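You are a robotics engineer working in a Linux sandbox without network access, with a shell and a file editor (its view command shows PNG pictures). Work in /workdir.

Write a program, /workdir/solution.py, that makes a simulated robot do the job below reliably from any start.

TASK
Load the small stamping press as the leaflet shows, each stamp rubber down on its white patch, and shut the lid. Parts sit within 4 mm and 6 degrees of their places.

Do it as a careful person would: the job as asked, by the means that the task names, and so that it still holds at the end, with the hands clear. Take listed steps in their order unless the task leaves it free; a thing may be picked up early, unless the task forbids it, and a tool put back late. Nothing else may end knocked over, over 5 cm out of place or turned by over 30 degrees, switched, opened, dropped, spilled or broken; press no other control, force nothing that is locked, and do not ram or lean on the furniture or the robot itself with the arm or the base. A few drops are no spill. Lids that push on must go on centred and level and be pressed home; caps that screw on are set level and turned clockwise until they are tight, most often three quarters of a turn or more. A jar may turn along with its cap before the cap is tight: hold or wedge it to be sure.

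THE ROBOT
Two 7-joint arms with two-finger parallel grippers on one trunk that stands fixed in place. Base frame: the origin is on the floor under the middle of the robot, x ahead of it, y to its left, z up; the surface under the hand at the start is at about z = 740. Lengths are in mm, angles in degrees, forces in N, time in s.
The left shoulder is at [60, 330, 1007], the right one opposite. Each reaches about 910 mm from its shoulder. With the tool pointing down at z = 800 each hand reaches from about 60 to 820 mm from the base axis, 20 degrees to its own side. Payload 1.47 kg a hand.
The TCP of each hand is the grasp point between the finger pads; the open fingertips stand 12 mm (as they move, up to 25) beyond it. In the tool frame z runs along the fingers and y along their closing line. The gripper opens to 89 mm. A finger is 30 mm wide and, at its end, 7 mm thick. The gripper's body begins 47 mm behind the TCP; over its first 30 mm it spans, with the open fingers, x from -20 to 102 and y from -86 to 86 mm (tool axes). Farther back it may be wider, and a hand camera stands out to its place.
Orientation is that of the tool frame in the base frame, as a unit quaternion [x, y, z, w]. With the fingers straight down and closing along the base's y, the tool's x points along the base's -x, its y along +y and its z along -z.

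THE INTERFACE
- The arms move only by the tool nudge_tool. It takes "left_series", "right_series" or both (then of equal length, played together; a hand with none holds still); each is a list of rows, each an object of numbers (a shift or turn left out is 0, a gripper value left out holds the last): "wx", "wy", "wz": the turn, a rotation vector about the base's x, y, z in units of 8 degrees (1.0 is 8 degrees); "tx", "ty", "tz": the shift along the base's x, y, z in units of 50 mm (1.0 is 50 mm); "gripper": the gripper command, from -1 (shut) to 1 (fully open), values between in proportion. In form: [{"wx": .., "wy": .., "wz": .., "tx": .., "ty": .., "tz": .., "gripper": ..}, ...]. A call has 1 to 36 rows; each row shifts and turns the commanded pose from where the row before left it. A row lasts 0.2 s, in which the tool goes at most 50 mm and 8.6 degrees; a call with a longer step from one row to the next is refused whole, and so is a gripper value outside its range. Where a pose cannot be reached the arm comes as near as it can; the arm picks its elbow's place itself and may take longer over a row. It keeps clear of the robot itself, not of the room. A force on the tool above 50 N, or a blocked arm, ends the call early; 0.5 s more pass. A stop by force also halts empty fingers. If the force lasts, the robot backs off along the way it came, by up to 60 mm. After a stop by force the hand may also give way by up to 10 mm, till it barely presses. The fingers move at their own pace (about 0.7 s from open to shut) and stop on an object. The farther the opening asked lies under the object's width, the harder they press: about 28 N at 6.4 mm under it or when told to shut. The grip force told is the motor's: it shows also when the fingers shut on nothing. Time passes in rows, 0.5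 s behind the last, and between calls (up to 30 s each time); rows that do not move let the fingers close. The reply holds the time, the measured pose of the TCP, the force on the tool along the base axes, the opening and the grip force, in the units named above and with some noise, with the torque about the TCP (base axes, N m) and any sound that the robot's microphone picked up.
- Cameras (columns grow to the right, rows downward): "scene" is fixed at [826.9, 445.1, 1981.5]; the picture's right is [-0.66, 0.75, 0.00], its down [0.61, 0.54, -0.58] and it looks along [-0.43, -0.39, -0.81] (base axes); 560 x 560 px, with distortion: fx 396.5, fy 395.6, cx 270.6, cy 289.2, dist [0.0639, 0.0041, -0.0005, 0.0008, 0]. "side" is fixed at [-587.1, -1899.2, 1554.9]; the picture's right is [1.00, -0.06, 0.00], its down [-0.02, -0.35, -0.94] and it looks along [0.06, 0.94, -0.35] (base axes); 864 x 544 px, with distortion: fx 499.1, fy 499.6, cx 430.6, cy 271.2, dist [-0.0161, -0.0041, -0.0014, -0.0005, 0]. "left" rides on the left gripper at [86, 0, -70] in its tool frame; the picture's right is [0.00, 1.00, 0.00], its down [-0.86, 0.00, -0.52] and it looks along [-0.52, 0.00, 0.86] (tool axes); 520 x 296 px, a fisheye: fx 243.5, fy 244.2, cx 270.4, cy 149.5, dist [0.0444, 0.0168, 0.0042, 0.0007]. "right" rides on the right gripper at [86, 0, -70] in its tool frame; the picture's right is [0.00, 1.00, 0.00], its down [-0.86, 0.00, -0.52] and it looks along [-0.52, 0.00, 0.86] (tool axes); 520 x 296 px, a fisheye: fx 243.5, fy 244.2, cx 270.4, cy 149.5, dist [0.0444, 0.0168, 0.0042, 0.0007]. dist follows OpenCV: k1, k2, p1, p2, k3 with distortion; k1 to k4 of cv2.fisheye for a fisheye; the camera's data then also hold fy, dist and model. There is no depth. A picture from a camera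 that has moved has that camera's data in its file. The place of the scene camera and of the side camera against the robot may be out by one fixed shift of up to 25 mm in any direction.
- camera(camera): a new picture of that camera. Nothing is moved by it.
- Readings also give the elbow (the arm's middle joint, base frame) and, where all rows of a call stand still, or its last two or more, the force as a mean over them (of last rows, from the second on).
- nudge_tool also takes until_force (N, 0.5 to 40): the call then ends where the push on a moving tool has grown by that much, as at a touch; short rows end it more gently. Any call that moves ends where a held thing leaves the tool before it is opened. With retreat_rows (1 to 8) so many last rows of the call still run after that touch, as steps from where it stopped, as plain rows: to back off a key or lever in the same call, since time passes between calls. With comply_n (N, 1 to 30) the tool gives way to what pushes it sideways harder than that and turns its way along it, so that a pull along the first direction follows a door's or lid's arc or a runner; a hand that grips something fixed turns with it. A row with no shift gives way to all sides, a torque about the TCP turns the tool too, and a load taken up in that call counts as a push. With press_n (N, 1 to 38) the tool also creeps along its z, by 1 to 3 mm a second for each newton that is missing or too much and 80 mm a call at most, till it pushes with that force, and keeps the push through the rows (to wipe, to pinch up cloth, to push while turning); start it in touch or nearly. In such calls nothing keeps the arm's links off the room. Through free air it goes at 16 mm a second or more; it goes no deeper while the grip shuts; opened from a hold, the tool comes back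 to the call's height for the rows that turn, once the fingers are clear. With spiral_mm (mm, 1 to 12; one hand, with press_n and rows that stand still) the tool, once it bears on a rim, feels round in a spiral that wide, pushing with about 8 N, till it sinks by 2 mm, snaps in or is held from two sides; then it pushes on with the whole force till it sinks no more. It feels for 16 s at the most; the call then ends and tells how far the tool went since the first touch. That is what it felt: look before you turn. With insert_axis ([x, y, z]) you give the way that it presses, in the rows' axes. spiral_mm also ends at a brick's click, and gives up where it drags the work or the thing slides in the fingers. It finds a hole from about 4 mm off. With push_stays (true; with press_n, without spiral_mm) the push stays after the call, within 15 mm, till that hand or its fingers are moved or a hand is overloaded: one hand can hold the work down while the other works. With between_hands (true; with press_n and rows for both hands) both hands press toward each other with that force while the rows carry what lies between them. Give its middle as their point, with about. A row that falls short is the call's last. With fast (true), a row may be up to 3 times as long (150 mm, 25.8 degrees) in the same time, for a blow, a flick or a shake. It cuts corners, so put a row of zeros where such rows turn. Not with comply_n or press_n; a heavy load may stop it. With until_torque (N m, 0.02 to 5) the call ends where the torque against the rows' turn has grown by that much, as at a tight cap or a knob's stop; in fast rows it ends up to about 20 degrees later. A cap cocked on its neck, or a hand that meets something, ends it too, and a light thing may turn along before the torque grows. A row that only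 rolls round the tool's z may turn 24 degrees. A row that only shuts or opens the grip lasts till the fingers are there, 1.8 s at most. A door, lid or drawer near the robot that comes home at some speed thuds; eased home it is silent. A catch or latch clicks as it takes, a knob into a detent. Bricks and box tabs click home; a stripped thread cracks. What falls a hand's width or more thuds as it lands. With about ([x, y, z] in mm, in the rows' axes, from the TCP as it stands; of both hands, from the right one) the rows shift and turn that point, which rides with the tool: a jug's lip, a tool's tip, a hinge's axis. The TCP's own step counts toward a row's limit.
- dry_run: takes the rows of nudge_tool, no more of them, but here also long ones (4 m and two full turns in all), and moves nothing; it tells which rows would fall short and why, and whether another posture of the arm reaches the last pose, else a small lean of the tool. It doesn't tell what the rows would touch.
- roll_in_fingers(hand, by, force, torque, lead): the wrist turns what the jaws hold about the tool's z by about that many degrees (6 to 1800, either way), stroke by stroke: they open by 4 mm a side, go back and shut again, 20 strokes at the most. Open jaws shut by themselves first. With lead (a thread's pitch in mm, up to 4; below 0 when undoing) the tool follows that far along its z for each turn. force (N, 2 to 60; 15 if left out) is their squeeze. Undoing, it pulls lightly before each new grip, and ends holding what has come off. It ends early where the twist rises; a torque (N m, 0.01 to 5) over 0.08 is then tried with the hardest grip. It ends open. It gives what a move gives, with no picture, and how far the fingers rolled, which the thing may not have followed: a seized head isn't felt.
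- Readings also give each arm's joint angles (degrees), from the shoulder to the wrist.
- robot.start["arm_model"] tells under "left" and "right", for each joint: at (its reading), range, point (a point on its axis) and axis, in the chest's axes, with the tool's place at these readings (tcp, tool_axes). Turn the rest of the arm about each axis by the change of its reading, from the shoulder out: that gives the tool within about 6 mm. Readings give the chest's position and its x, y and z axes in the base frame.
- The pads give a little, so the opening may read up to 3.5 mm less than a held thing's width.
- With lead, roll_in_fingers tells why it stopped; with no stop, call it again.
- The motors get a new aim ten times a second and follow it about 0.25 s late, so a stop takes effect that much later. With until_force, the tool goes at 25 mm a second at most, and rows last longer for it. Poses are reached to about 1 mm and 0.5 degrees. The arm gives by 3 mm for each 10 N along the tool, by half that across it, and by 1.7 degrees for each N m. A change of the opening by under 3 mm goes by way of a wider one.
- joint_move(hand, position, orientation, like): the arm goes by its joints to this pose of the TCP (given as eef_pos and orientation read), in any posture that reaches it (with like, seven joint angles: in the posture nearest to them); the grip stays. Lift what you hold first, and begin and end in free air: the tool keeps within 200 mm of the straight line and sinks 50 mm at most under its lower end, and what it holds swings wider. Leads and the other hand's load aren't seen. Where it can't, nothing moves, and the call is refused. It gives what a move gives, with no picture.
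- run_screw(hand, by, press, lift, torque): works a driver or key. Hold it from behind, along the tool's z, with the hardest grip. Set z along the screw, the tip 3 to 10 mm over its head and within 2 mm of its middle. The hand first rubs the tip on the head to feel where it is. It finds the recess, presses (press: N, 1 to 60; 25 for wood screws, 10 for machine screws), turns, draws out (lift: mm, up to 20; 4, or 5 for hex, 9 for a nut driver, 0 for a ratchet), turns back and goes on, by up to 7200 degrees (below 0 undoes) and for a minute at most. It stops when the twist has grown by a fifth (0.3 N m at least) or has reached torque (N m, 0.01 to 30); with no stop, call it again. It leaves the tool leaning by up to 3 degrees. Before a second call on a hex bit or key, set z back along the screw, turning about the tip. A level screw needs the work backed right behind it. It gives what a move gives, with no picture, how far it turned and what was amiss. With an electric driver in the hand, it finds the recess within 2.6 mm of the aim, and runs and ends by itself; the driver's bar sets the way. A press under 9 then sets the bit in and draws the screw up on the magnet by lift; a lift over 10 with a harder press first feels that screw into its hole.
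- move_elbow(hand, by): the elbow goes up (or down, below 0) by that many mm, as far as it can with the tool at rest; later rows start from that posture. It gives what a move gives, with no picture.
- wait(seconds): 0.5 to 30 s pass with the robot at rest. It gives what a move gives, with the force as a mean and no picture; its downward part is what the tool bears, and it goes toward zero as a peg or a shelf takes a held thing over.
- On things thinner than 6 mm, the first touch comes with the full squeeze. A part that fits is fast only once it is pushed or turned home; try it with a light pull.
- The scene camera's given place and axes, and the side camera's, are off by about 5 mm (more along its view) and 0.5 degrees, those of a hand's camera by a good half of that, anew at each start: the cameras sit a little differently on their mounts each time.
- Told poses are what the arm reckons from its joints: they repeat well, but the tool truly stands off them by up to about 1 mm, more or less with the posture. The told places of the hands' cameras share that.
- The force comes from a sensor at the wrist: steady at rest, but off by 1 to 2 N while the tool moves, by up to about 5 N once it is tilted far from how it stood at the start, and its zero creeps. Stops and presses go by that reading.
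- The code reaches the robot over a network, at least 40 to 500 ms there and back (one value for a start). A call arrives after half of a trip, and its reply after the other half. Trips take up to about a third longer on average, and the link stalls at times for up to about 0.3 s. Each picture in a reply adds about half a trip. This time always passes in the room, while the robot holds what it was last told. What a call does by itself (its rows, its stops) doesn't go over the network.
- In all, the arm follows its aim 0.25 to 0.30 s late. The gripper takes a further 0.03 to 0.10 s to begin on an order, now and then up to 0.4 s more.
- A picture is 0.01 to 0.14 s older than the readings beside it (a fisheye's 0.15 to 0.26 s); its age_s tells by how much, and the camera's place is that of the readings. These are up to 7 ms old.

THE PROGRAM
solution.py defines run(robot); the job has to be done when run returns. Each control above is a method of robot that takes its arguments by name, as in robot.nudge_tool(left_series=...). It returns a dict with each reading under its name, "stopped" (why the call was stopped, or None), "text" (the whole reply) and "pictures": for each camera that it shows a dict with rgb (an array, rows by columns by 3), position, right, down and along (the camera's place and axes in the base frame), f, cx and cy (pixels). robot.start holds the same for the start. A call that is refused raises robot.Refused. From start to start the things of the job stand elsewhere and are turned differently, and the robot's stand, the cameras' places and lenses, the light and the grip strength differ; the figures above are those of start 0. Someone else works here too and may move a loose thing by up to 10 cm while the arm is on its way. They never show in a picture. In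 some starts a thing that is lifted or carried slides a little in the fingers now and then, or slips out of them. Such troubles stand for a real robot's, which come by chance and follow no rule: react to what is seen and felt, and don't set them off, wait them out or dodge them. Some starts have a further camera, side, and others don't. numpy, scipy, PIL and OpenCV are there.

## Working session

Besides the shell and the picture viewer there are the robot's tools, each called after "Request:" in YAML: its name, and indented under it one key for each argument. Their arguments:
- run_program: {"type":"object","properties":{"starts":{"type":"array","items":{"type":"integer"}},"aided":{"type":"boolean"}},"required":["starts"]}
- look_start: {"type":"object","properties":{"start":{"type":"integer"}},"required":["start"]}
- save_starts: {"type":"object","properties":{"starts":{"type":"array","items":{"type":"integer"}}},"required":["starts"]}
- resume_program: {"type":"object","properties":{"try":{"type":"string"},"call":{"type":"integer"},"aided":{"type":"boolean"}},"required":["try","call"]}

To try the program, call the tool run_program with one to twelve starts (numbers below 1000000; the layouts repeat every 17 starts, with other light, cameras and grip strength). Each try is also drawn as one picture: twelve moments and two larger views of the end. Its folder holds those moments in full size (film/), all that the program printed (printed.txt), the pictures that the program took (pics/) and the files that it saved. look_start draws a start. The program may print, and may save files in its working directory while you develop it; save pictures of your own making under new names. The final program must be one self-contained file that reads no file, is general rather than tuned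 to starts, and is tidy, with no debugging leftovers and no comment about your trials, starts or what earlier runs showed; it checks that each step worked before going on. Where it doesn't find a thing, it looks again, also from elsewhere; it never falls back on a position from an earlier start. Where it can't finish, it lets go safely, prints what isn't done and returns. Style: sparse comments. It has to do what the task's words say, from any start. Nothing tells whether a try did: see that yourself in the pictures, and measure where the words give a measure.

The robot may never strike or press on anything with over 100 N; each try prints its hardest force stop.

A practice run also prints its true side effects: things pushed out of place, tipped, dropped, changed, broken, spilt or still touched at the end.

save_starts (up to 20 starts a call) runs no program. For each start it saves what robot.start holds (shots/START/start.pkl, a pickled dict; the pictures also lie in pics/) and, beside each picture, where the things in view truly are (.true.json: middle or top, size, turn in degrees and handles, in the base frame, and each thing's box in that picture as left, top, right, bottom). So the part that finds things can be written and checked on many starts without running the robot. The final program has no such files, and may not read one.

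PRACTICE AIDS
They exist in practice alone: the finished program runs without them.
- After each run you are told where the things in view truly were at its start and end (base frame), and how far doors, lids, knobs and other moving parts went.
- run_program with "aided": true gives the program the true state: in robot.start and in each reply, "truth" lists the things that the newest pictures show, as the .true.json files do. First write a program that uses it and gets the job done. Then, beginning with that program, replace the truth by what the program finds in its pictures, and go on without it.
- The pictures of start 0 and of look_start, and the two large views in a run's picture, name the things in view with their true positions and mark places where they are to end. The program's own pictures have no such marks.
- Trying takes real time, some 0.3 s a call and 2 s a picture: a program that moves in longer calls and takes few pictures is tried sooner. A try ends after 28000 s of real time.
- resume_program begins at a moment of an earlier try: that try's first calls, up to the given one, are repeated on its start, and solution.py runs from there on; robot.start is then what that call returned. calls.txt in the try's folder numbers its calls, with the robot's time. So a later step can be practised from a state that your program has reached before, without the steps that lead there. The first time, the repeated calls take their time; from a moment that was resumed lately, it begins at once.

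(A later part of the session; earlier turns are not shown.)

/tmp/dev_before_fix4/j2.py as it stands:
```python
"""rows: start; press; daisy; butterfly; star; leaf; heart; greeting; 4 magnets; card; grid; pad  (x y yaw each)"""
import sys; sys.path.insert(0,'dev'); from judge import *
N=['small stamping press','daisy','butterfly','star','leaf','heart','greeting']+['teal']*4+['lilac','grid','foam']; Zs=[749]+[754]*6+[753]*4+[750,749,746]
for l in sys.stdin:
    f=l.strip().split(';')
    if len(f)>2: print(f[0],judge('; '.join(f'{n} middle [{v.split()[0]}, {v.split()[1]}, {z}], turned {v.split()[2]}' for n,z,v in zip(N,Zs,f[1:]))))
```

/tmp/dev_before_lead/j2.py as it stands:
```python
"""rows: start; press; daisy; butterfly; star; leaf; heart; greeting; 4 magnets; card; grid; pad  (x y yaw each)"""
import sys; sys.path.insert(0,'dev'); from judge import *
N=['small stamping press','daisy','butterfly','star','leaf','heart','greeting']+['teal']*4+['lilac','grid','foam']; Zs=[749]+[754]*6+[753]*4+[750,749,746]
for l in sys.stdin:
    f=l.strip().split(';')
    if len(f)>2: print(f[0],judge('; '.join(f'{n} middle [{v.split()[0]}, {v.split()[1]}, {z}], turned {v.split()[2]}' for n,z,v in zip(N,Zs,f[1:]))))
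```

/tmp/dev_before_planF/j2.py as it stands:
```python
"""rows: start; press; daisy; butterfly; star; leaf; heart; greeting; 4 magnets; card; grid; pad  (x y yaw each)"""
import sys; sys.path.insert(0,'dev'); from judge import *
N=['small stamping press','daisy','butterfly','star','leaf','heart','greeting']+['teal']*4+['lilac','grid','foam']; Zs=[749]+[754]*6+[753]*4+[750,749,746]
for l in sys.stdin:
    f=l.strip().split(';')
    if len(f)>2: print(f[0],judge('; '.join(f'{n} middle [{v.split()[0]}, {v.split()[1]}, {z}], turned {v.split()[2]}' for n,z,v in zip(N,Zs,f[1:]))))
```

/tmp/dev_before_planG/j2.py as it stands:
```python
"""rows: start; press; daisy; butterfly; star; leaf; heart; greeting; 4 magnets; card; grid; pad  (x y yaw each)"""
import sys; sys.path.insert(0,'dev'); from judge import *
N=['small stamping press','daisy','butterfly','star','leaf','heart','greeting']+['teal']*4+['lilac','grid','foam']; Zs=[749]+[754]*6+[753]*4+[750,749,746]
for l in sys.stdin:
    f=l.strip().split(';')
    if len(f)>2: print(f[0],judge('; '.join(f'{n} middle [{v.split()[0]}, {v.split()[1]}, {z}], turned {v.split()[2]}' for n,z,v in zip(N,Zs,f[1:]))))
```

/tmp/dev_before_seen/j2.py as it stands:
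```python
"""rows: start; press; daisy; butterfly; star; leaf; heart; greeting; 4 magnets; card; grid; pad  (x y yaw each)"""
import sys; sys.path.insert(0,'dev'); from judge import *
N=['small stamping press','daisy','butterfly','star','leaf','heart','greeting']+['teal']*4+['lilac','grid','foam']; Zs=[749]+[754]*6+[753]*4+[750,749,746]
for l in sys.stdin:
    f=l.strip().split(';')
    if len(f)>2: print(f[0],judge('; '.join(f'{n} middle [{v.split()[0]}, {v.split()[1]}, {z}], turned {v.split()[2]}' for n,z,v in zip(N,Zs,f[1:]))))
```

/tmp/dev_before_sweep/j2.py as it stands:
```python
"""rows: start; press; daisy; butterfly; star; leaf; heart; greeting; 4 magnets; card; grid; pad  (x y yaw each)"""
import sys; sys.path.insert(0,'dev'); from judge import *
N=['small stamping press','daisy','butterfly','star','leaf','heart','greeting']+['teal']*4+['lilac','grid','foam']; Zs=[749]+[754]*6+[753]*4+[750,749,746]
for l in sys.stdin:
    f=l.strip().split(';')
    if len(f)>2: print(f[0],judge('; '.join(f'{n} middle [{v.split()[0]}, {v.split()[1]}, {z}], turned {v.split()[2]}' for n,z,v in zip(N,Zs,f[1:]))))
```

Request:
run_program:
  starts: [1147,1148,1149,1150,1151,1152,1153,1154,1155,1156,1157,1158]

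```text
start 1147: the program ran to its end; ended at 992 s after 580 calls; force stops 0; side effects: none; picture: runs/120_start1147/film.png
truly, at the start (base frame, mm): small stamping press middle [524.0, -30.0, 749.0], turned 114.0 degrees; daisy rubber stamp middle [695.0, 362.0, 752.0], turned 90.0 degrees; butterfly rubber stamp middle [695.0, 298.0, 752.0], turned 90.0 degrees; star rubber stamp middle [696.0, 234.0, 752.0], turned 90.0 degrees; leaf rubber stamp middle [628.0, 370.0, 752.0], turned 90.0 degrees; heart rubber stamp middle [627.0, 322.0, 752.0], turned 90.0 degrees; greeting rubber stamp middle [628.0, 248.0, 752.0], turned 90.0 degrees; teal magnet middle [761.0, 440.0, 744.0], turned 138.0 degrees; teal magnet middle [723.0, 46.0, 744.0], turned -56.0 degrees; teal magnet middle [721.0, 110.0, 744.0], turned 83.0 degrees; teal magnet middle [678.0, 143.0, 744.0], turned 109.0 degrees; lilac card panel middle [578.0, -309.0, 803.0], turned -95.0 degrees; magnetic grid sheet middle [574.0, -349.0, 820.0], turned -95.0 degrees; thick foam pad middle [570.0, -389.0, 820.0], turned 85.0 degrees; small press lid middle [446.0, 143.0, 760.0], turned to 178.0 degrees (shut 0.0, open 178.0); sheet holder middle [574.0, -349.0, 756.0], turned -95.0 degrees
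truly, at the end (base frame, mm): small stamping press middle [524.0, -30.0, 749.0], turned 114.0 degrees; daisy rubber stamp middle [520.0, -79.0, 754.0], turned -65.0 degrees; butterfly rubber stamp middle [488.0, -38.0, 754.0], turned -80.0 degrees; star rubber stamp middle [533.0, -16.0, 754.0], turned -65.0 degrees; leaf rubber stamp middle [579.0, -67.0, 754.0], turned -45.0 degrees; heart rubber stamp middle [565.0, -37.0, 754.0], turned -66.0 degrees; greeting rubber stamp middle [601.0, -16.0, 754.0], turned -66.0 degrees; teal magnet middle [564.0, 34.0, 753.0], turned -156.0 degrees; teal magnet middle [482.0, -2.0, 753.0], turned 24.0 degrees; teal magnet middle [457.0, -52.0, 753.0], turned 115.0 degrees; teal magnet middle [480.0, -103.0, 753.0], turned 114.0 degrees; lilac card panel middle [549.0, -42.0, 750.0], turned 114.0 degrees; magnetic grid sheet middle [526.0, -34.0, 749.0], turned 114.0 degrees; thick foam pad middle [525.0, -33.0, 746.0], turned 114.0 degrees; small press lid middle [526.0, -34.0, 761.0], turned to -0.2 degrees (shut 0.0, open 178.0); press leaflet middle [855.0, 15.0, 873.0], turned -90.0 degrees
truly, parts that move: small press lid turns from 0 (shut) to 178 (open) degrees: 178 at the start, -0.2 to 178 on the way, -0.2 at the end
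The press is loaded and shut.

start 1148: the program ran to its end; ended at 1098 s after 584 calls; force stops 0; side effects: none; picture: runs/120_start1148/film.png
truly, at the start (base frame, mm): small stamping press middle [555.0, 66.0, 749.0], turned -73.0 degrees; daisy rubber stamp middle [745.0, 412.0, 752.0], turned 90.0 degrees; butterfly rubber stamp middle [745.0, 348.0, 752.0], turned 90.0 degrees; star rubber stamp middle [746.0, 284.0, 752.0], turned 90.0 degrees; leaf rubber stamp middle [678.0, 420.0, 752.0], turned 90.0 degrees; heart rubber stamp middle [677.0, 372.0, 752.0], turned 90.0 degrees; greeting rubber stamp middle [678.0, 298.0, 752.0], turned 90.0 degrees; teal magnet middle [444.0, 241.0, 744.0], turned -154.0 degrees; teal magnet middle [683.0, 504.0, 744.0], turned 54.0 degrees; teal magnet middle [831.0, 427.0, 744.0], turned 144.0 degrees; teal magnet middle [530.0, 455.0, 750.0], turned 128.0 degrees; lilac card panel middle [638.0, -250.0, 803.0], turned -89.0 degrees; magnetic grid sheet middle [639.0, -290.0, 820.0], turned 91.0 degrees; thick foam pad middle [640.0, -330.0, 820.0], turned 92.0 degrees; small press lid middle [611.0, -115.0, 760.0], turned to 178.0 degrees (shut 0.0, open 178.0); stamp board middle [660.0, 350.0, 744.0], turned -90.0 degrees
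truly, at the end (base frame, mm): small stamping press middle [555.0, 66.0, 749.0], turned -73.0 degrees; daisy rubber stamp middle [566.0, 114.0, 754.0], turned 107.0 degrees; butterfly rubber stamp middle [593.0, 67.0, 754.0], turned 93.0 degrees; star rubber stamp middle [547.0, 53.0, 754.0], turned 107.0 degrees; leaf rubber stamp middle [506.0, 109.0, 754.0], turned 128.0 degrees; heart rubber stamp middle [515.0, 77.0, 754.0], turned 107.0 degrees; greeting rubber stamp middle [477.0, 61.0, 754.0], turned 107.0 degrees; teal magnet middle [624.0, 79.0, 753.0], turned -73.0 degrees; teal magnet middle [508.0, 6.0, 753.0], turned 17.0 degrees; teal magnet middle [608.0, 132.0, 753.0], turned 108.0 degrees; teal magnet middle [595.0, 33.0, 753.0], turned -163.0 degrees; lilac card panel middle [532.0, 81.0, 750.0], turned -73.0 degrees; magnetic grid sheet middle [554.0, 70.0, 749.0], turned -73.0 degrees; thick foam pad middle [553.0, 68.0, 746.0], turned -73.0 degrees; small press lid middle [553.0, 70.0, 761.0], turned to -0.2 degrees (shut 0.0, open 178.0); stamp board middle [660.0, 350.0, 744.0], turned -90.0 degrees
truly, parts that move: small press lid turns from 0 (shut) to 178 (open) degrees: 178 at the start, -0.2 to 178 on the way, -0.2 at the end; brown carton left bottom flap turns from 90 (shut) to 0 (open) degrees: 0 at the start, 0 to 0 on the way, 0 at the end; brown carton left wall turns from 90 (shut) to 0 (open) degrees: 2 at the start, 2 to 2 on the way, 2 at the end; brown carton back bottom flap turns from 90 (shut) to 0 (open) degrees: 0 at the start, 0 to 0 on the way, 0 at the end
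The press is loaded and shut.

start 1149: the program ran to its end; ended at 1735 s after 1021 calls; force stops 0; side effects: none; picture: runs/120_start1149/film.png
truly, at the start (base frame, mm): small stamping press middle [406.0, 0.0, 749.0], turned 79.0 degrees; daisy rubber stamp middle [695.0, 412.0, 752.0], turned 90.0 degrees; butterfly rubber stamp middle [695.0, 348.0, 752.0], turned 90.0 degrees; star rubber stamp middle [697.0, 284.0, 752.0], turned 90.0 degrees; leaf rubber stamp middle [628.0, 420.0, 752.0], turned 90.0 degrees; heart rubber stamp middle [628.0, 372.0, 752.0], turned 90.0 degrees; greeting rubber stamp middle [628.0, 298.0, 752.0], turned 90.0 degrees; teal magnet middle [446.0, 205.0, 744.0], turned -30.0 degrees; teal magnet middle [756.0, 360.0, 744.0], turned -135.0 degrees; teal magnet middle [460.0, 282.0, 744.0], turned -84.0 degrees; teal magnet middle [384.0, 310.0, 744.0], turned 97.0 degrees; lilac card panel middle [579.0, -231.0, 803.0], turned -114.0 degrees; magnetic grid sheet middle [562.0, -268.0, 820.0], turned -114.0 degrees; thick foam pad middle [546.0, -304.0, 820.0], turned 66.0 degrees; small press lid middle [441.0, 187.0, 760.0], turned to 178.0 degrees (shut 0.0, open 178.0); sheet holder middle [562.0, -268.0, 756.0], turned -114.0 degrees
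truly, at the end (base frame, mm): small stamping press middle [406.0, 1.0, 749.0], turned 79.0 degrees; daisy rubber stamp middle [375.0, -37.0, 754.0], turned -100.0 degrees; butterfly rubber stamp middle [372.0, 15.0, 754.0], turned -115.0 degrees; star rubber stamp middle [420.0, 7.0, 754.0], turned -100.0 degrees; leaf rubber stamp middle [429.0, -61.0, 754.0], turned -80.0 degrees; heart rubber stamp middle [437.0, -27.0, 754.0], turned -100.0 degrees; greeting rubber stamp middle [478.0, -32.0, 754.0], turned -101.0 degrees; teal magnet middle [477.0, 30.0, 753.0], turned -11.0 degrees; teal magnet middle [330.0, -33.0, 753.0], turned -101.0 degrees; teal magnet middle [387.0, 48.0, 753.0], turned -10.0 degrees; teal magnet middle [339.0, 21.0, 753.0], turned 80.0 degrees; lilac card panel middle [420.0, -24.0, 750.0], turned 79.0 degrees; magnetic grid sheet middle [405.0, -3.0, 749.0], turned 79.0 degrees; thick foam pad middle [405.0, -3.0, 746.0], turned 79.0 degrees; small press lid middle [441.0, 187.0, 760.0], turned to 178.0 degrees (shut 0.0, open 178.0)
truly, parts that move: small press lid turns from 0 (shut) to 178 (open) degrees: 178 at the start, 45.8 to 178 on the way, 178 at the end
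Not done: stamps, shutting the lid (the greeting stamp is not to be found).

start 1150: the program ran to its end; ended at 1088 s after 660 calls; force stops 0; side effects: none; picture: runs/120_start1150/film.png
truly, at the start (base frame, mm): small stamping press middle [587.0, -175.0, 749.0], turned 165.0 degrees; daisy rubber stamp middle [695.0, 312.0, 752.0], turned 90.0 degrees; butterfly rubber stamp middle [695.0, 248.0, 752.0], turned 90.0 degrees; star rubber stamp middle [696.0, 184.0, 752.0], turned 90.0 degrees; leaf rubber stamp middle [628.0, 320.0, 752.0], turned 90.0 degrees; heart rubber stamp middle [627.0, 272.0, 752.0], turned 90.0 degrees; greeting rubber stamp middle [628.0, 198.0, 752.0], turned 90.0 degrees; teal magnet middle [493.0, 320.0, 752.0], turned 131.0 degrees; teal magnet middle [452.0, 63.0, 744.0], turned 148.0 degrees; teal magnet middle [643.0, 127.0, 748.0], turned 57.0 degrees; teal magnet middle [766.0, 303.0, 744.0], turned -90.0 degrees; lilac card panel middle [616.0, -370.0, 803.0], turned -98.0 degrees; magnetic grid sheet middle [610.0, -410.0, 820.0], turned -98.0 degrees; thick foam pad middle [605.0, -449.0, 820.0], turned 82.0 degrees; small press lid middle [404.0, -126.0, 760.0], turned to 178.0 degrees (shut 0.0, open 178.0); sheet holder middle [610.0, -410.0, 756.0], turned -98.0 degrees
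truly, at the end (base frame, mm): small stamping press middle [587.0, -175.0, 749.0], turned 165.0 degrees; daisy rubber stamp middle [622.0, -208.0, 754.0], turned -15.0 degrees; butterfly rubber stamp middle [570.0, -209.0, 754.0], turned -30.0 degrees; star rubber stamp middle [581.0, -161.0, 754.0], turned -14.0 degrees; leaf rubber stamp middle [649.0, -157.0, 754.0], turned 5.0 degrees; heart rubber stamp middle [617.0, -148.0, 754.0], turned -15.0 degrees; greeting rubber stamp middle [625.0, -107.0, 754.0], turned -14.0 degrees; teal magnet middle [613.0, -256.0, 753.0], turned 166.0 degrees; teal magnet middle [562.0, -105.0, 753.0], turned 75.0 degrees; teal magnet middle [539.0, -192.0, 753.0], turned 75.0 degrees; teal magnet middle [561.0, -241.0, 753.0], turned -15.0 degrees; lilac card panel middle [612.0, -163.0, 750.0], turned 165.0 degrees; magnetic grid sheet middle [591.0, -177.0, 749.0], turned 165.0 degrees; thick foam pad middle [590.0, -176.0, 746.0], turned 165.0 degrees; small press lid middle [591.0, -176.0, 761.0], turned to -0.2 degrees (shut 0.0, open 178.0); sheet holder middle [610.0, -410.0, 756.0], turned -98.0 degrees
truly, parts that move: small press lid turns from 0 (shut) to 178 (open) degrees: 178 at the start, -0.2 to 178 on the way, -0.2 at the end
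The press is loaded and shut.

start 1151: the program ran to its end; ended at 964 s after 588 calls; force stops 0; side effects: none; picture: runs/120_start1151/film.png
truly, at the start (base frame, mm): small stamping press middle [604.0, -25.0, 749.0], turned 148.0 degrees; daisy rubber stamp middle [745.0, 362.0, 752.0], turned 90.0 degrees; butterfly rubber stamp middle [745.0, 298.0, 752.0], turned 90.0 degrees; star rubber stamp middle [747.0, 234.0, 752.0], turned 90.0 degrees; leaf rubber stamp middle [678.0, 370.0, 752.0], turned 90.0 degrees; heart rubber stamp middle [678.0, 322.0, 752.0], turned 90.0 degrees; greeting rubber stamp middle [678.0, 248.0, 752.0], turned 90.0 degrees; teal magnet middle [685.0, 167.0, 744.0], turned -113.0 degrees; teal magnet middle [825.0, 398.0, 744.0], turned 10.0 degrees; teal magnet middle [524.0, 368.0, 749.0], turned -140.0 degrees; teal magnet middle [395.0, 282.0, 744.0], turned -171.0 degrees; lilac card panel middle [666.0, -291.0, 803.0], turned -81.0 degrees; magnetic grid sheet middle [672.0, -331.0, 820.0], turned -81.0 degrees; thick foam pad middle [678.0, -370.0, 820.0], turned 99.0 degrees; small press lid middle [443.0, 76.0, 760.0], turned to 178.0 degrees (shut 0.0, open 178.0); sheet holder middle [672.0, -331.0, 756.0], turned -81.0 degrees
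truly, at the end (base frame, mm): small stamping press middle [604.0, -24.0, 749.0], turned 148.0 degrees; daisy rubber stamp middle [628.0, -66.0, 754.0], turned -32.0 degrees; butterfly rubber stamp middle [577.0, -51.0, 754.0], turned -46.0 degrees; star rubber stamp middle [603.0, -8.0, 754.0], turned -31.0 degrees; leaf rubber stamp middle [669.0, -25.0, 754.0], turned -12.0 degrees; heart rubber stamp middle [641.0, -7.0, 754.0], turned -31.0 degrees; greeting rubber stamp middle [661.0, 29.0, 754.0], turned -32.0 degrees; teal magnet middle [607.0, -110.0, 753.0], turned -31.0 degrees; teal magnet middle [554.0, -24.0, 753.0], turned 58.0 degrees; teal magnet middle [601.0, 52.0, 753.0], turned -122.0 degrees; teal magnet middle [560.0, -81.0, 753.0], turned 148.0 degrees; lilac card panel middle [632.0, -21.0, 750.0], turned 148.0 degrees; magnetic grid sheet middle [607.0, -27.0, 749.0], turned 148.0 degrees; thick foam pad middle [607.0, -26.0, 746.0], turned 148.0 degrees; small press lid middle [608.0, -27.0, 761.0], turned to -0.2 degrees (shut 0.0, open 178.0); press leaflet middle [908.0, -41.0, 873.0], turned -88.0 degrees
truly, parts that move: small press lid turns from 0 (shut) to 178 (open) degrees: 178 at the start, -0.3 to 178 on the way, -0.2 at the end
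The press is loaded and shut.

start 1152: the program ran to its end; ended at 1240 s after 750 calls; force stops 0; side effects: none; picture: runs/120_start1152/film.png
truly, at the start (base frame, mm): small stamping press middle [589.0, -37.0, 749.0], turned 122.0 degrees; daisy rubber stamp middle [695.0, 362.0, 752.0], turned 90.0 degrees; butterfly rubber stamp middle [695.0, 298.0, 752.0], turned 90.0 degrees; star rubber stamp middle [696.0, 234.0, 752.0], turned 90.0 degrees; leaf rubber stamp middle [628.0, 370.0, 752.0], turned 90.0 degrees; heart rubber stamp middle [627.0, 322.0, 752.0], turned 90.0 degrees; greeting rubber stamp middle [628.0, 248.0, 752.0], turned 90.0 degrees; teal magnet middle [706.0, 423.0, 746.0], turned -171.0 degrees; teal magnet middle [385.0, 242.0, 744.0], turned -19.0 degrees; teal magnet middle [475.0, 304.0, 744.0], turned -86.0 degrees; teal magnet middle [606.0, 445.0, 744.0], turned 50.0 degrees; lilac card panel middle [646.0, -293.0, 803.0], turned -102.0 degrees; magnetic grid sheet middle [637.0, -332.0, 820.0], turned -102.0 degrees; thick foam pad middle [629.0, -372.0, 820.0], turned 78.0 degrees; small press lid middle [488.0, 124.0, 760.0], turned to 178.0 degrees (shut 0.0, open 178.0); stamp board middle [610.0, 300.0, 744.0], turned -90.0 degrees
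truly, at the end (base frame, mm): small stamping press middle [589.0, -37.0, 749.0], turned 122.0 degrees; daisy rubber stamp middle [592.0, -86.0, 754.0], turned -58.0 degrees; butterfly rubber stamp middle [553.0, -50.0, 754.0], turned -72.0 degrees; star rubber stamp middle [594.0, -22.0, 754.0], turned -59.0 degrees; leaf rubber stamp middle [648.0, -66.0, 754.0], turned -37.0 degrees; heart rubber stamp middle [629.0, -38.0, 754.0], turned -58.0 degrees; greeting rubber stamp middle [664.0, -13.0, 754.0], turned -58.0 degrees; teal magnet middle [619.0, 32.0, 753.0], turned -148.0 degrees; teal magnet middle [543.0, -15.0, 753.0], turned 31.0 degrees; teal magnet middle [525.0, -67.0, 753.0], turned -58.0 degrees; teal magnet middle [554.0, -114.0, 753.0], turned 121.0 degrees; lilac card panel middle [615.0, -45.0, 750.0], turned 122.0 degrees; magnetic grid sheet middle [590.0, -40.0, 749.0], turned 122.0 degrees; thick foam pad middle [592.0, -40.0, 746.0], turned 122.0 degrees; small press lid middle [591.0, -41.0, 761.0], turned to -0.2 degrees (shut 0.0, open 178.0); press leaflet middle [852.0, 1.0, 873.0], turned -89.0 degrees
truly, parts that move: small press lid turns from 0 (shut) to 178 (open) degrees: 178 at the start, -0.2 to 178 on the way, -0.2 at the end
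The press is loaded and shut.

start 1153: the program ran to its end; ended at 1206 s after 756 calls; force stops 0; side effects: none; picture: runs/120_start1153/film.png
truly, at the start (base frame, mm): small stamping press middle [517.0, -57.0, 749.0], turned 106.0 degrees; daisy rubber stamp middle [695.0, 362.0, 752.0], turned 90.0 degrees; butterfly rubber stamp middle [695.0, 298.0, 752.0], turned 90.0 degrees; star rubber stamp middle [696.0, 234.0, 752.0], turned 90.0 degrees; leaf rubber stamp middle [628.0, 370.0, 752.0], turned 90.0 degrees; heart rubber stamp middle [627.0, 322.0, 752.0], turned 90.0 degrees; greeting rubber stamp middle [628.0, 248.0, 752.0], turned 90.0 degrees; teal magnet middle [432.0, 222.0, 744.0], turned 162.0 degrees; teal magnet middle [757.0, 316.0, 744.0], turned -126.0 degrees; teal magnet middle [552.0, 287.0, 752.0], turned -168.0 degrees; teal magnet middle [489.0, 284.0, 752.0], turned 50.0 degrees; lilac card panel middle [579.0, -277.0, 803.0], turned -90.0 degrees; magnetic grid sheet middle [578.0, -317.0, 820.0], turned -90.0 degrees; thick foam pad middle [578.0, -357.0, 820.0], turned 90.0 degrees; small press lid middle [464.0, 125.0, 760.0], turned to 178.0 degrees (shut 0.0, open 178.0); sheet holder middle [578.0, -317.0, 756.0], turned -90.0 degrees
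truly, at the end (base frame, mm): small stamping press middle [517.0, -57.0, 749.0], turned 107.0 degrees; daisy rubber stamp middle [506.0, -105.0, 754.0], turned -74.0 degrees; butterfly rubber stamp middle [479.0, -61.0, 754.0], turned -88.0 degrees; star rubber stamp middle [527.0, -43.0, 754.0], turned -73.0 degrees; leaf rubber stamp middle [565.0, -101.0, 754.0], turned -53.0 degrees; heart rubber stamp middle [556.0, -70.0, 754.0], turned -73.0 degrees; greeting rubber stamp middle [596.0, -53.0, 754.0], turned -73.0 degrees; teal magnet middle [564.0, 2.0, 753.0], turned -163.0 degrees; teal magnet middle [464.0, -123.0, 753.0], turned -73.0 degrees; teal magnet middle [478.0, -25.0, 753.0], turned -163.0 degrees; teal magnet middle [447.0, -69.0, 753.0], turned 107.0 degrees; lilac card panel middle [540.0, -72.0, 750.0], turned 107.0 degrees; magnetic grid sheet middle [517.0, -61.0, 749.0], turned 107.0 degrees; thick foam pad middle [517.0, -59.0, 746.0], turned 107.0 degrees; small press lid middle [518.0, -61.0, 761.0], turned to -0.2 degrees (shut 0.0, open 178.0); sheet holder middle [578.0, -318.0, 756.0], turned -90.0 degrees
truly, parts that move: small press lid turns from 0 (shut) to 178 (open) degrees: 178 at the start, -0.2 to 178 on the way, -0.2 at the end
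The press is loaded and shut.

start 1154: the program ran to its end; ended at 1358 s after 836 calls; force stops 0; side effects: none; picture: runs/120_start1154/film.png
truly, at the start (base frame, mm): small stamping press middle [562.0, -157.0, 749.0], turned 82.0 degrees; daisy rubber stamp middle [695.0, 262.0, 752.0], turned 90.0 degrees; butterfly rubber stamp middle [695.0, 198.0, 752.0], turned 90.0 degrees; star rubber stamp middle [696.0, 134.0, 752.0], turned 90.0 degrees; leaf rubber stamp middle [628.0, 270.0, 752.0], turned 90.0 degrees; heart rubber stamp middle [627.0, 222.0, 752.0], turned 90.0 degrees; greeting rubber stamp middle [628.0, 148.0, 752.0], turned 90.0 degrees; teal magnet middle [801.0, 213.0, 744.0], turned -4.0 degrees; teal magnet middle [538.0, 250.0, 752.0], turned -36.0 degrees; teal magnet middle [698.0, 320.0, 749.0], turned -60.0 degrees; teal magnet middle [467.0, 241.0, 746.0], turned -100.0 degrees; lilac card panel middle [596.0, -393.0, 803.0], turned -81.0 degrees; magnetic grid sheet middle [602.0, -433.0, 820.0], turned -81.0 degrees; thick foam pad middle [608.0, -472.0, 820.0], turned 99.0 degrees; small press lid middle [589.0, 31.0, 760.0], turned to 178.0 degrees (shut 0.0, open 178.0); stamp board middle [610.0, 200.0, 744.0], turned -90.0 degrees
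truly, at the end (base frame, mm): small stamping press middle [562.0, -157.0, 749.0], turned 82.0 degrees; daisy rubber stamp middle [532.0, -197.0, 754.0], turned -97.0 degrees; butterfly rubber stamp middle [527.0, -144.0, 754.0], turned -112.0 degrees; star rubber stamp middle [575.0, -150.0, 754.0], turned -98.0 degrees; leaf rubber stamp middle [588.0, -216.0, 754.0], turned -77.0 degrees; heart rubber stamp middle [594.0, -184.0, 754.0], turned -98.0 degrees; greeting rubber stamp middle [635.0, -186.0, 754.0], turned -98.0 degrees; teal magnet middle [541.0, -111.0, 753.0], turned -8.0 degrees; teal magnet middle [494.0, -140.0, 753.0], turned -97.0 degrees; teal magnet middle [486.0, -192.0, 753.0], turned -98.0 degrees; teal magnet middle [631.0, -124.0, 753.0], turned 172.0 degrees; lilac card panel middle [577.0, -180.0, 750.0], turned 82.0 degrees; magnetic grid sheet middle [561.0, -160.0, 749.0], turned 82.0 degrees; thick foam pad middle [561.0, -159.0, 746.0], turned 82.0 degrees; small press lid middle [561.0, -161.0, 761.0], turned to -0.2 degrees (shut 0.0, open 178.0); sheet holder middle [602.0, -433.0, 756.0], turned -81.0 degrees
truly, parts that move: small press lid turns from 0 (shut) to 178 (open) degrees: 178 at the start, -0.2 to 178 on the way, -0.2 at the end; brown carton back wall turns from 90 (shut) to 0 (open) degrees: 178 at the start, 178 to 178 on the way, 178 at the end; brown carton right bottom flap turns from 90 (shut) to 0 (open) degrees: -0 at the start, -0 to -0 on the way, -0 at the end; brown carton back bottom flap turns from 90 (shut) to 0 (open) degrees: 0 at the start, 0 to 0 on the way, 0 at the end; brown carton left wall turns from 90 (shut) to 0 (open) degrees: 2 at the start, 2 to 2 on the way, 2 at the end; brown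 carton left bottom flap turns from 90 (shut) to 0 (open) degrees: 0 at the start, 0 to 0 on the way, 0 at the end; brown carton front bottom flap turns from 90 (shut) to 0 (open) degrees: 0 at the start, 0 to 0 on the way, 0 at the end
The press is loaded and shut.

start 1155: the program ran to its end; ended at 1358 s after 799 calls; force stops 0; side effects: none; picture: runs/120_start1155/film.png
truly, at the start (base frame, mm): small stamping press middle [448.0, -65.0, 749.0], turned 74.0 degrees; daisy rubber stamp middle [695.0, 312.0, 752.0], turned 90.0 degrees; butterfly rubber stamp middle [695.0, 248.0, 752.0], turned 90.0 degrees; star rubber stamp middle [696.0, 184.0, 752.0], turned 90.0 degrees; leaf rubber stamp middle [628.0, 320.0, 752.0], turned 90.0 degrees; heart rubber stamp middle [627.0, 272.0, 752.0], turned 90.0 degrees; greeting rubber stamp middle [628.0, 198.0, 752.0], turned 90.0 degrees; teal magnet middle [594.0, 246.0, 752.0], turned -94.0 degrees; teal magnet middle [645.0, -36.0, 744.0], turned -112.0 degrees; teal magnet middle [539.0, 395.0, 744.0], turned -12.0 degrees; teal magnet middle [637.0, 137.0, 749.0], turned -156.0 degrees; lilac card panel middle [620.0, -346.0, 803.0], turned -95.0 degrees; magnetic grid sheet middle [617.0, -386.0, 820.0], turned -95.0 degrees; thick foam pad middle [613.0, -426.0, 820.0], turned 85.0 degrees; small press lid middle [499.0, 117.0, 760.0], turned to 178.0 degrees (shut 0.0, open 178.0); stamp board middle [610.0, 250.0, 744.0], turned -90.0 degrees
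truly, at the end (base frame, mm): small stamping press middle [448.0, -65.0, 749.0], turned 74.0 degrees; daisy rubber stamp middle [414.0, -99.0, 754.0], turned -106.0 degrees; butterfly rubber stamp middle [415.0, -47.0, 754.0], turned -120.0 degrees; star rubber stamp middle [465.0, -58.0, 754.0], turned -105.0 degrees; leaf rubber stamp middle [466.0, -129.0, 754.0], turned -84.0 degrees; heart rubber stamp middle [475.0, -96.0, 754.0], turned -106.0 degrees; greeting rubber stamp middle [516.0, -105.0, 754.0], turned -106.0 degrees; teal magnet middle [434.0, -17.0, 753.0], turned -15.0 degrees; teal magnet middle [382.0, -40.0, 753.0], turned -105.0 degrees; teal magnet middle [368.0, -92.0, 753.0], turned 75.0 degrees; teal magnet middle [520.0, -41.0, 753.0], turned 165.0 degrees; lilac card panel middle [460.0, -90.0, 750.0], turned 74.0 degrees; magnetic grid sheet middle [446.0, -69.0, 749.0], turned 74.0 degrees; thick foam pad middle [446.0, -68.0, 746.0], turned 74.0 degrees; small press lid middle [447.0, -69.0, 761.0], turned to -0.2 degrees (shut 0.0, open 178.0); cut-out holder middle [520.0, -55.0, 529.0], turned -90.0 degrees
truly, parts that move: small press lid turns from 0 (shut) to 178 (open) degrees: 178 at the start, -0.2 to 178 on the way, -0.2 at the end
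The press is loaded and shut.

start 1156: the program ran to its end; ended at 968 s after 593 calls; force stops 0; side effects: none; picture: runs/120_start1156/film.png
truly, at the start (base frame, mm): small stamping press middle [484.0, 15.0, 749.0], turned 122.0 degrees; daisy rubber stamp middle [695.0, 362.0, 752.0], turned 90.0 degrees; butterfly rubber stamp middle [695.0, 298.0, 752.0], turned 90.0 degrees; star rubber stamp middle [697.0, 234.0, 752.0], turned 90.0 degrees; leaf rubber stamp middle [628.0, 370.0, 752.0], turned 90.0 degrees; heart rubber stamp middle [628.0, 322.0, 752.0], turned 90.0 degrees; greeting rubber stamp middle [628.0, 248.0, 752.0], turned 90.0 degrees; teal magnet middle [599.0, 461.0, 744.0], turned -16.0 degrees; teal magnet middle [710.0, 146.0, 744.0], turned -157.0 degrees; teal magnet middle [531.0, 409.0, 751.0], turned 55.0 degrees; teal magnet middle [775.0, 287.0, 744.0], turned -21.0 degrees; lilac card panel middle [618.0, -277.0, 803.0], turned -98.0 degrees; magnetic grid sheet middle [613.0, -316.0, 820.0], turned -98.0 degrees; thick foam pad middle [608.0, -356.0, 820.0], turned 82.0 degrees; small press lid middle [384.0, 176.0, 760.0], turned to 178.0 degrees (shut 0.0, open 178.0); stamp board middle [610.0, 300.0, 744.0], turned -90.0 degrees
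truly, at the end (base frame, mm): small stamping press middle [484.0, 15.0, 749.0], turned 121.0 degrees; daisy rubber stamp middle [486.0, -34.0, 754.0], turned -59.0 degrees; butterfly rubber stamp middle [448.0, 3.0, 754.0], turned -74.0 degrees; star rubber stamp middle [490.0, 30.0, 754.0], turned -59.0 degrees; leaf rubber stamp middle [542.0, -15.0, 754.0], turned -38.0 degrees; heart rubber stamp middle [525.0, 15.0, 754.0], turned -58.0 degrees; greeting rubber stamp middle [559.0, 38.0, 754.0], turned -59.0 degrees; teal magnet middle [439.0, 38.0, 753.0], turned 31.0 degrees; teal magnet middle [421.0, -15.0, 753.0], turned -59.0 degrees; teal magnet middle [516.0, 85.0, 753.0], turned 31.0 degrees; teal magnet middle [449.0, -61.0, 753.0], turned -60.0 degrees; lilac card panel middle [510.0, 6.0, 750.0], turned 121.0 degrees; magnetic grid sheet middle [486.0, 12.0, 749.0], turned 121.0 degrees; thick foam pad middle [486.0, 12.0, 746.0], turned 121.0 degrees; small press lid middle [486.0, 11.0, 761.0], turned to -0.2 degrees (shut 0.0, open 178.0); stamp board middle [610.0, 300.0, 744.0], turned -90.0 degrees
truly, parts that move: small press lid turns from 0 (shut) to 178 (open) degrees: 178 at the start, -0.2 to 178 on the way, -0.2 at the end
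The press is loaded and shut.

start 1157: the program ran to its end; ended at 1064 s after 613 calls; force stops 0; side effects: none; picture: runs/120_start1157/film.png
truly, at the start (base frame, mm): small stamping press middle [651.0, 10.0, 749.0], turned 151.0 degrees; daisy rubber stamp middle [745.0, 362.0, 752.0], turned 90.0 degrees; butterfly rubber stamp middle [745.0, 298.0, 752.0], turned 90.0 degrees; star rubber stamp middle [746.0, 234.0, 752.0], turned 90.0 degrees; leaf rubber stamp middle [678.0, 370.0, 752.0], turned 90.0 degrees; heart rubber stamp middle [677.0, 322.0, 752.0], turned 90.0 degrees; greeting rubber stamp middle [678.0, 248.0, 752.0], turned 90.0 degrees; teal magnet middle [695.0, 438.0, 744.0], turned -176.0 degrees; teal magnet middle [804.0, 289.0, 744.0], turned 93.0 degrees; teal magnet middle [511.0, 318.0, 744.0], turned 170.0 degrees; teal magnet middle [562.0, 440.0, 744.0], turned -29.0 degrees; lilac card panel middle [636.0, -300.0, 803.0], turned -86.0 degrees; magnetic grid sheet middle [639.0, -340.0, 820.0], turned -86.0 degrees; thick foam pad middle [642.0, -380.0, 820.0], turned 94.0 degrees; small press lid middle [486.0, 103.0, 760.0], turned to 178.0 degrees (shut 0.0, open 178.0); stamp board middle [660.0, 300.0, 744.0], turned -90.0 degrees
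truly, at the end (base frame, mm): small stamping press middle [651.0, 10.0, 749.0], turned 151.0 degrees; daisy rubber stamp middle [678.0, -32.0, 754.0], turned -29.0 degrees; butterfly rubber stamp middle [626.0, -18.0, 754.0], turned -44.0 degrees; star rubber stamp middle [650.0, 26.0, 754.0], turned -29.0 degrees; leaf rubber stamp middle [717.0, 13.0, 754.0], turned -9.0 degrees; heart rubber stamp middle [687.0, 28.0, 754.0], turned -29.0 degrees; greeting rubber stamp middle [705.0, 67.0, 754.0], turned -29.0 degrees; teal magnet middle [659.0, -75.0, 753.0], turned 151.0 degrees; teal magnet middle [645.0, 84.0, 753.0], turned 62.0 degrees; teal magnet middle [600.0, 6.0, 754.0], turned -119.0 degrees; teal magnet middle [611.0, -48.0, 753.0], turned -29.0 degrees; lilac card panel middle [679.0, 15.0, 750.0], turned 151.0 degrees; magnetic grid sheet middle [655.0, 8.0, 749.0], turned 151.0 degrees; thick foam pad middle [655.0, 8.0, 746.0], turned 151.0 degrees; small press lid middle [656.0, 7.0, 761.0], turned to -0.2 degrees (shut 0.0, open 178.0); press leaflet middle [905.0, 15.0, 873.0], turned -90.0 degrees
truly, parts that move: small press lid turns from 0 (shut) to 178 (open) degrees: 178 at the start, -0.2 to 178 on the way, -0.2 at the end
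The press is loaded and shut.

start 1158: the program ran to its end; ended at 1303 s after 696 calls; force stops 0; side effects: none; picture: runs/120_start1158/film.png
truly, at the start (base frame, mm): small stamping press middle [616.0, -41.0, 749.0], turned 89.0 degrees; daisy rubber stamp middle [695.0, 362.0, 752.0], turned 90.0 degrees; butterfly rubber stamp middle [695.0, 298.0, 752.0], turned 90.0 degrees; star rubber stamp middle [696.0, 234.0, 752.0], turned 90.0 degrees; leaf rubber stamp middle [628.0, 370.0, 752.0], turned 90.0 degrees; heart rubber stamp middle [627.0, 322.0, 752.0], turned 90.0 degrees; greeting rubber stamp middle [628.0, 248.0, 752.0], turned 90.0 degrees; teal magnet middle [712.0, 426.0, 744.0], turned -147.0 degrees; teal magnet middle [764.0, 394.0, 744.0], turned 95.0 degrees; teal magnet middle [779.0, 452.0, 744.0], turned -35.0 degrees; teal magnet middle [459.0, 56.0, 744.0], turned 54.0 degrees; lilac card panel middle [601.0, -278.0, 803.0], turned -108.0 degrees; magnetic grid sheet middle [589.0, -317.0, 820.0], turned -108.0 degrees; thick foam pad middle [577.0, -355.0, 820.0], turned 72.0 degrees; sheet holder middle [589.0, -317.0, 756.0], turned -108.0 degrees; small press lid middle [619.0, 148.0, 760.0], turned to 178.0 degrees (shut 0.0, open 178.0)
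truly, at the end (base frame, mm): small stamping press middle [615.0, -41.0, 749.0], turned 90.0 degrees; daisy rubber stamp middle [591.0, -84.0, 754.0], turned -90.0 degrees; butterfly rubber stamp middle [578.0, -32.0, 754.0], turned -104.0 degrees; star rubber stamp middle [627.0, -32.0, 754.0], turned -90.0 degrees; leaf rubber stamp middle [648.0, -98.0, 754.0], turned -70.0 degrees; heart rubber stamp middle [649.0, -62.0, 754.0], turned -90.0 degrees; greeting rubber stamp middle [691.0, -60.0, 754.0], turned -90.0 degrees; teal magnet middle [545.0, -90.0, 753.0], turned -90.0 degrees; teal magnet middle [545.0, -34.0, 753.0], turned 91.0 degrees; teal magnet middle [587.0, 1.0, 753.0], turned 0.0 degrees; teal magnet middle [678.0, 2.0, 753.0], turned 0.0 degrees; lilac card panel middle [633.0, -62.0, 750.0], turned 90.0 degrees; magnetic grid sheet middle [615.0, -45.0, 749.0], turned 90.0 degrees; thick foam pad middle [614.0, -45.0, 746.0], turned 90.0 degrees; small press lid middle [615.0, -46.0, 761.0], turned to -0.2 degrees (shut 0.0, open 178.0); press leaflet middle [850.0, 46.0, 873.0], turned -90.0 degrees
truly, parts that move: small press lid turns from 0 (shut) to 178 (open) degrees: 178 at the start, -0.2 to 178 on the way, -0.2 at the end
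The press is loaded and shut.
```

```bash
cd /workdir && python3 dev/j2.py <<'EOF'
1147;524 -30 114;520 -79 -65;488 -38 -80;533 -16 -65;579 -67 -45;565 -37 -66;601 -16 -66;564 34 -156;482 -2 24;457 -52 115;480 -103 114;549 -42 114;526 -34 114;525 -33 114
1148;555 66 -73;566 114 107;593 67 93;547 53 107;506 109 128;515 77 107;477 61 107;624 79 -73;508 6 17;608 132 108;595 33 -163;532 81 -73;554 70 -73;553 68 -73
1149;406 1 79;375 -37 -100;372 15 -115;420 7 -100;429 -61 -80;437 -27 -100;478 -32 -101;477 30 -11;330 -33 -101;387 48 -10;339 21 80;420 -24 79;405 -3 79;405 -3 79
1150;587 -175 165;622 -208 -15;570 -209 -30;581 -161 -14;649 -157 5;617 -148 -15;625 -107 -14;613 -256 166;562 -105 75;539 -192 75;561 -241 -15;612 -163 165;591 -177 165;590 -176 165
1151;604 -24 148;628 -66 -32;577 -51 -46;603 -8 -31;669 -25 -12;641 -7 -31;661 29 -32;607 -110 -31;554 -24 58;601 52 -122;560 -81 148;632 -21 148;607 -27 148;607 -26 148
1152;589 -37 122;592 -86 -58;553 -50 -72;594 -22 -59;648 -66 -37;629 -38 -58;664 -13 -58;619 32 -148;543 -15 31;525 -67 -58;554 -114 121;615 -45 122;590 -40 122;592 -40 122
1153;517 -57 107;506 -105 -74;479 -61 -88;527 -43 -73;565 -101 -53;556 -70 -73;596 -53 -73;564 2 -163;464 -123 -73;478 -25 -163;447 -69 107;540 -72 107;517 -61 107;517 -59 107
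1154;562 -157 82;532 -197 -97;527 -144 -112;575 -150 -98;588 -216 -77;594 -184 -98;635 -186 -98;541 -111 -8;494 -140 -97;486 -192 -98;631 -124 172;577 -180 82;561 -160 82;561 -159 82
1155;448 -65 74;414 -99 -106;415 -47 -120;465 -58 -105;466 -129 -84;475 -96 -106;516 -105 -106;434 -17 -15;382 -40 -105;368 -92 75;520 -41 165;460 -90 74;446 -69 74;446 -68 74
1156;484 15 121;486 -34 -59;448 3 -74;490 30 -59;542 -15 -38;525 15 -58;559 38 -59;439 38 31;421 -15 -59;516 85 31;449 -61 -60;510 6 121;486 12 121;486 12 121
1157;651 10 151;678 -32 -29;626 -18 -44;650 26 -29;717 13 -9;687 28 -29;705 67 -29;659 -75 151;645 84 62;600 6 -119;611 -48 -29;679 15 151;655 8 151;655 8 151
1158;615 -41 90;591 -84 -90;578 -32 -104;627 -32 -90;648 -98 -70;649 -62 -90;691 -60 -90;545 -90 -90;545 -34 91;587 1 0;678 2 0;633 -62 90;615 -45 90;614 -45 90
EOF
ls runs/120_start1149/pics | wc -l; grep -n camera runs/120_start1149/calls.txt | tail -75 | awk '{printf "%s:%s ", $1, $2}'; ls runs/120_start1149/pics | tail -8
```

```text
1147 fo0.5 gr1.0 li0.4 te1.6 te1.2 te1.2 te0.8 st1.3 bu1.3 da0.8 gr0.8 le1.4 he0.7  worst 1.6 mm 1 deg
1148 fo1.7 gr0.7 li0.6 te1.0 te0.8 te2.4 te2.2 st1.4 bu2.4 da0.6 gr1.3 le1.3 he0.8  worst 2.4 mm 1 deg
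1149 fo0.7 gr0.7 li0.6 te1.0 te0.9 te1.2 te1.3 st1.3 bu1.4 da1.2 gr0.9 le0.6 he1.7  worst 1.7 mm 1 deg
1150 fo0.4 gr1.3 li0.5 te2.9 te1.6 te1.9 te2.0 st0.9 bu0.3 da1.8 gr0.8 le1.5 he0.6  worst 2.9 mm 1 deg
1151 fo0.1 gr1.1 li0.9 te2.4 te2.7 te1.0 te1.3 st0.5 bu0.7 da1.7 gr1.5 le1.1 he0.3  worst 2.7 mm 1 deg
1152 fo1.1 gr0.9 li1.0 te1.7 te1.5 te1.6 te1.5 st0.6 bu0.2 da1.0 gr0.1 le1.1 he1.0  worst 1.7 mm 1 deg
1153 fo1.7 gr1.2 li0.6 te1.0 te2.1 te1.1 te1.4 st1.1 bu0.6 da0.6 gr0.4 le1.0 he1.6  worst 2.1 mm 1 deg
1154 fo1.6 gr0.7 li0.8 te2.7 te0.7 te1.1 te1.1 st1.4 bu0.8 da0.6 gr0.7 le1.9 he1.2  worst 2.7 mm 1 deg
1155 fo1.1 gr1.2 li0.9 te0.7 te2.1 te0.8 te1.5 st2.3 bu0.7 da1.7 gr0.4 le1.1 he0.2  worst 2.3 mm 2 deg
1156 fo0.2 gr0.2 li0.5 te0.4 te0.9 te1.4 te2.1 st0.1 bu0.4 da0.9 gr0.4 le1.2 he1.5  worst 2.1 mm 1 deg
1157 fo1.0 gr1.0 li0.6 te1.6 te1.3 te1.7 te1.2 st1.4 bu0.8 da1.0 gr0.4 le0.8 he1.2  worst 1.7 mm 1 deg
1158 fo1.1 gr0.5 li0.5 te1.8 te1.1 te1.1 te1.5 st1.1 bu1.1 da0.5 gr0.4 le0.9 he1.4  worst 1.8 mm 1 deg
428
772:772:1309.9 776:776:1319.0 779:779:1325.5 782:782:1332.5 785:785:1335.8 788:788:1341.9 791:791:1345.1 794:794:1349.6 797:797:1352.7 800:800:1356.9 803:803:1363.3 806:806:1369.8 809:809:1379.1 812:812:1382.4 815:815:1388.2 818:818:1391.2 821:821:1397.1 824:824:1400.2 827:827:1405.0 830:830:1408.2 833:833:1412.3 836:836:1415.3 839:839:1421.2 842:842:1424.3 845:845:1429.6 850:850:1438.0 863:863:1465.5 866:866:1470.5 879:879:1505.3 882:882:1509.9 885:885:1515.6 888:888:1518.7 891:891:1524.7 894:894:1527.9 897:897:1532.2 900:900:1536.0 904:904:1545.4 907:907:1552.2 911:911:1562.9 914:914:1566.8 917:917:1570.9 920:920:1574.1 923:923:1579.8 926:926:1582.8 929:929:1587.3 932:932:1590.5 935:935:1594.6 938:938:1597.7 941:941:1603.5 944:944:1606.5 947:947:1610.5 950:950:1616.8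 954:954:1625.6 957:957:1631.7 960:960:1638.0 963:963:1641.1 966:966:1645.3 969:969:1648.5 972:972:1652.8 975:975:1656.0 978:978:1660.1 981:981:1666.3 984:984:1672.6 987:987:1678.1 990:990:1681.3 993:993:1685.5 996:996:1688.4 999:999:1694.3 1002:1002:1697.5 1005:1005:1705.8 1008:1008:1709.8 1011:1011:1718.9 1014:1014:1722.0 1017:1017:1726.6 1020:1020:1730.6 990_right.json
990_right.png
993_right.json
993_right.png
996_right.json
996_right.png
999_right.json
999_right.png
```

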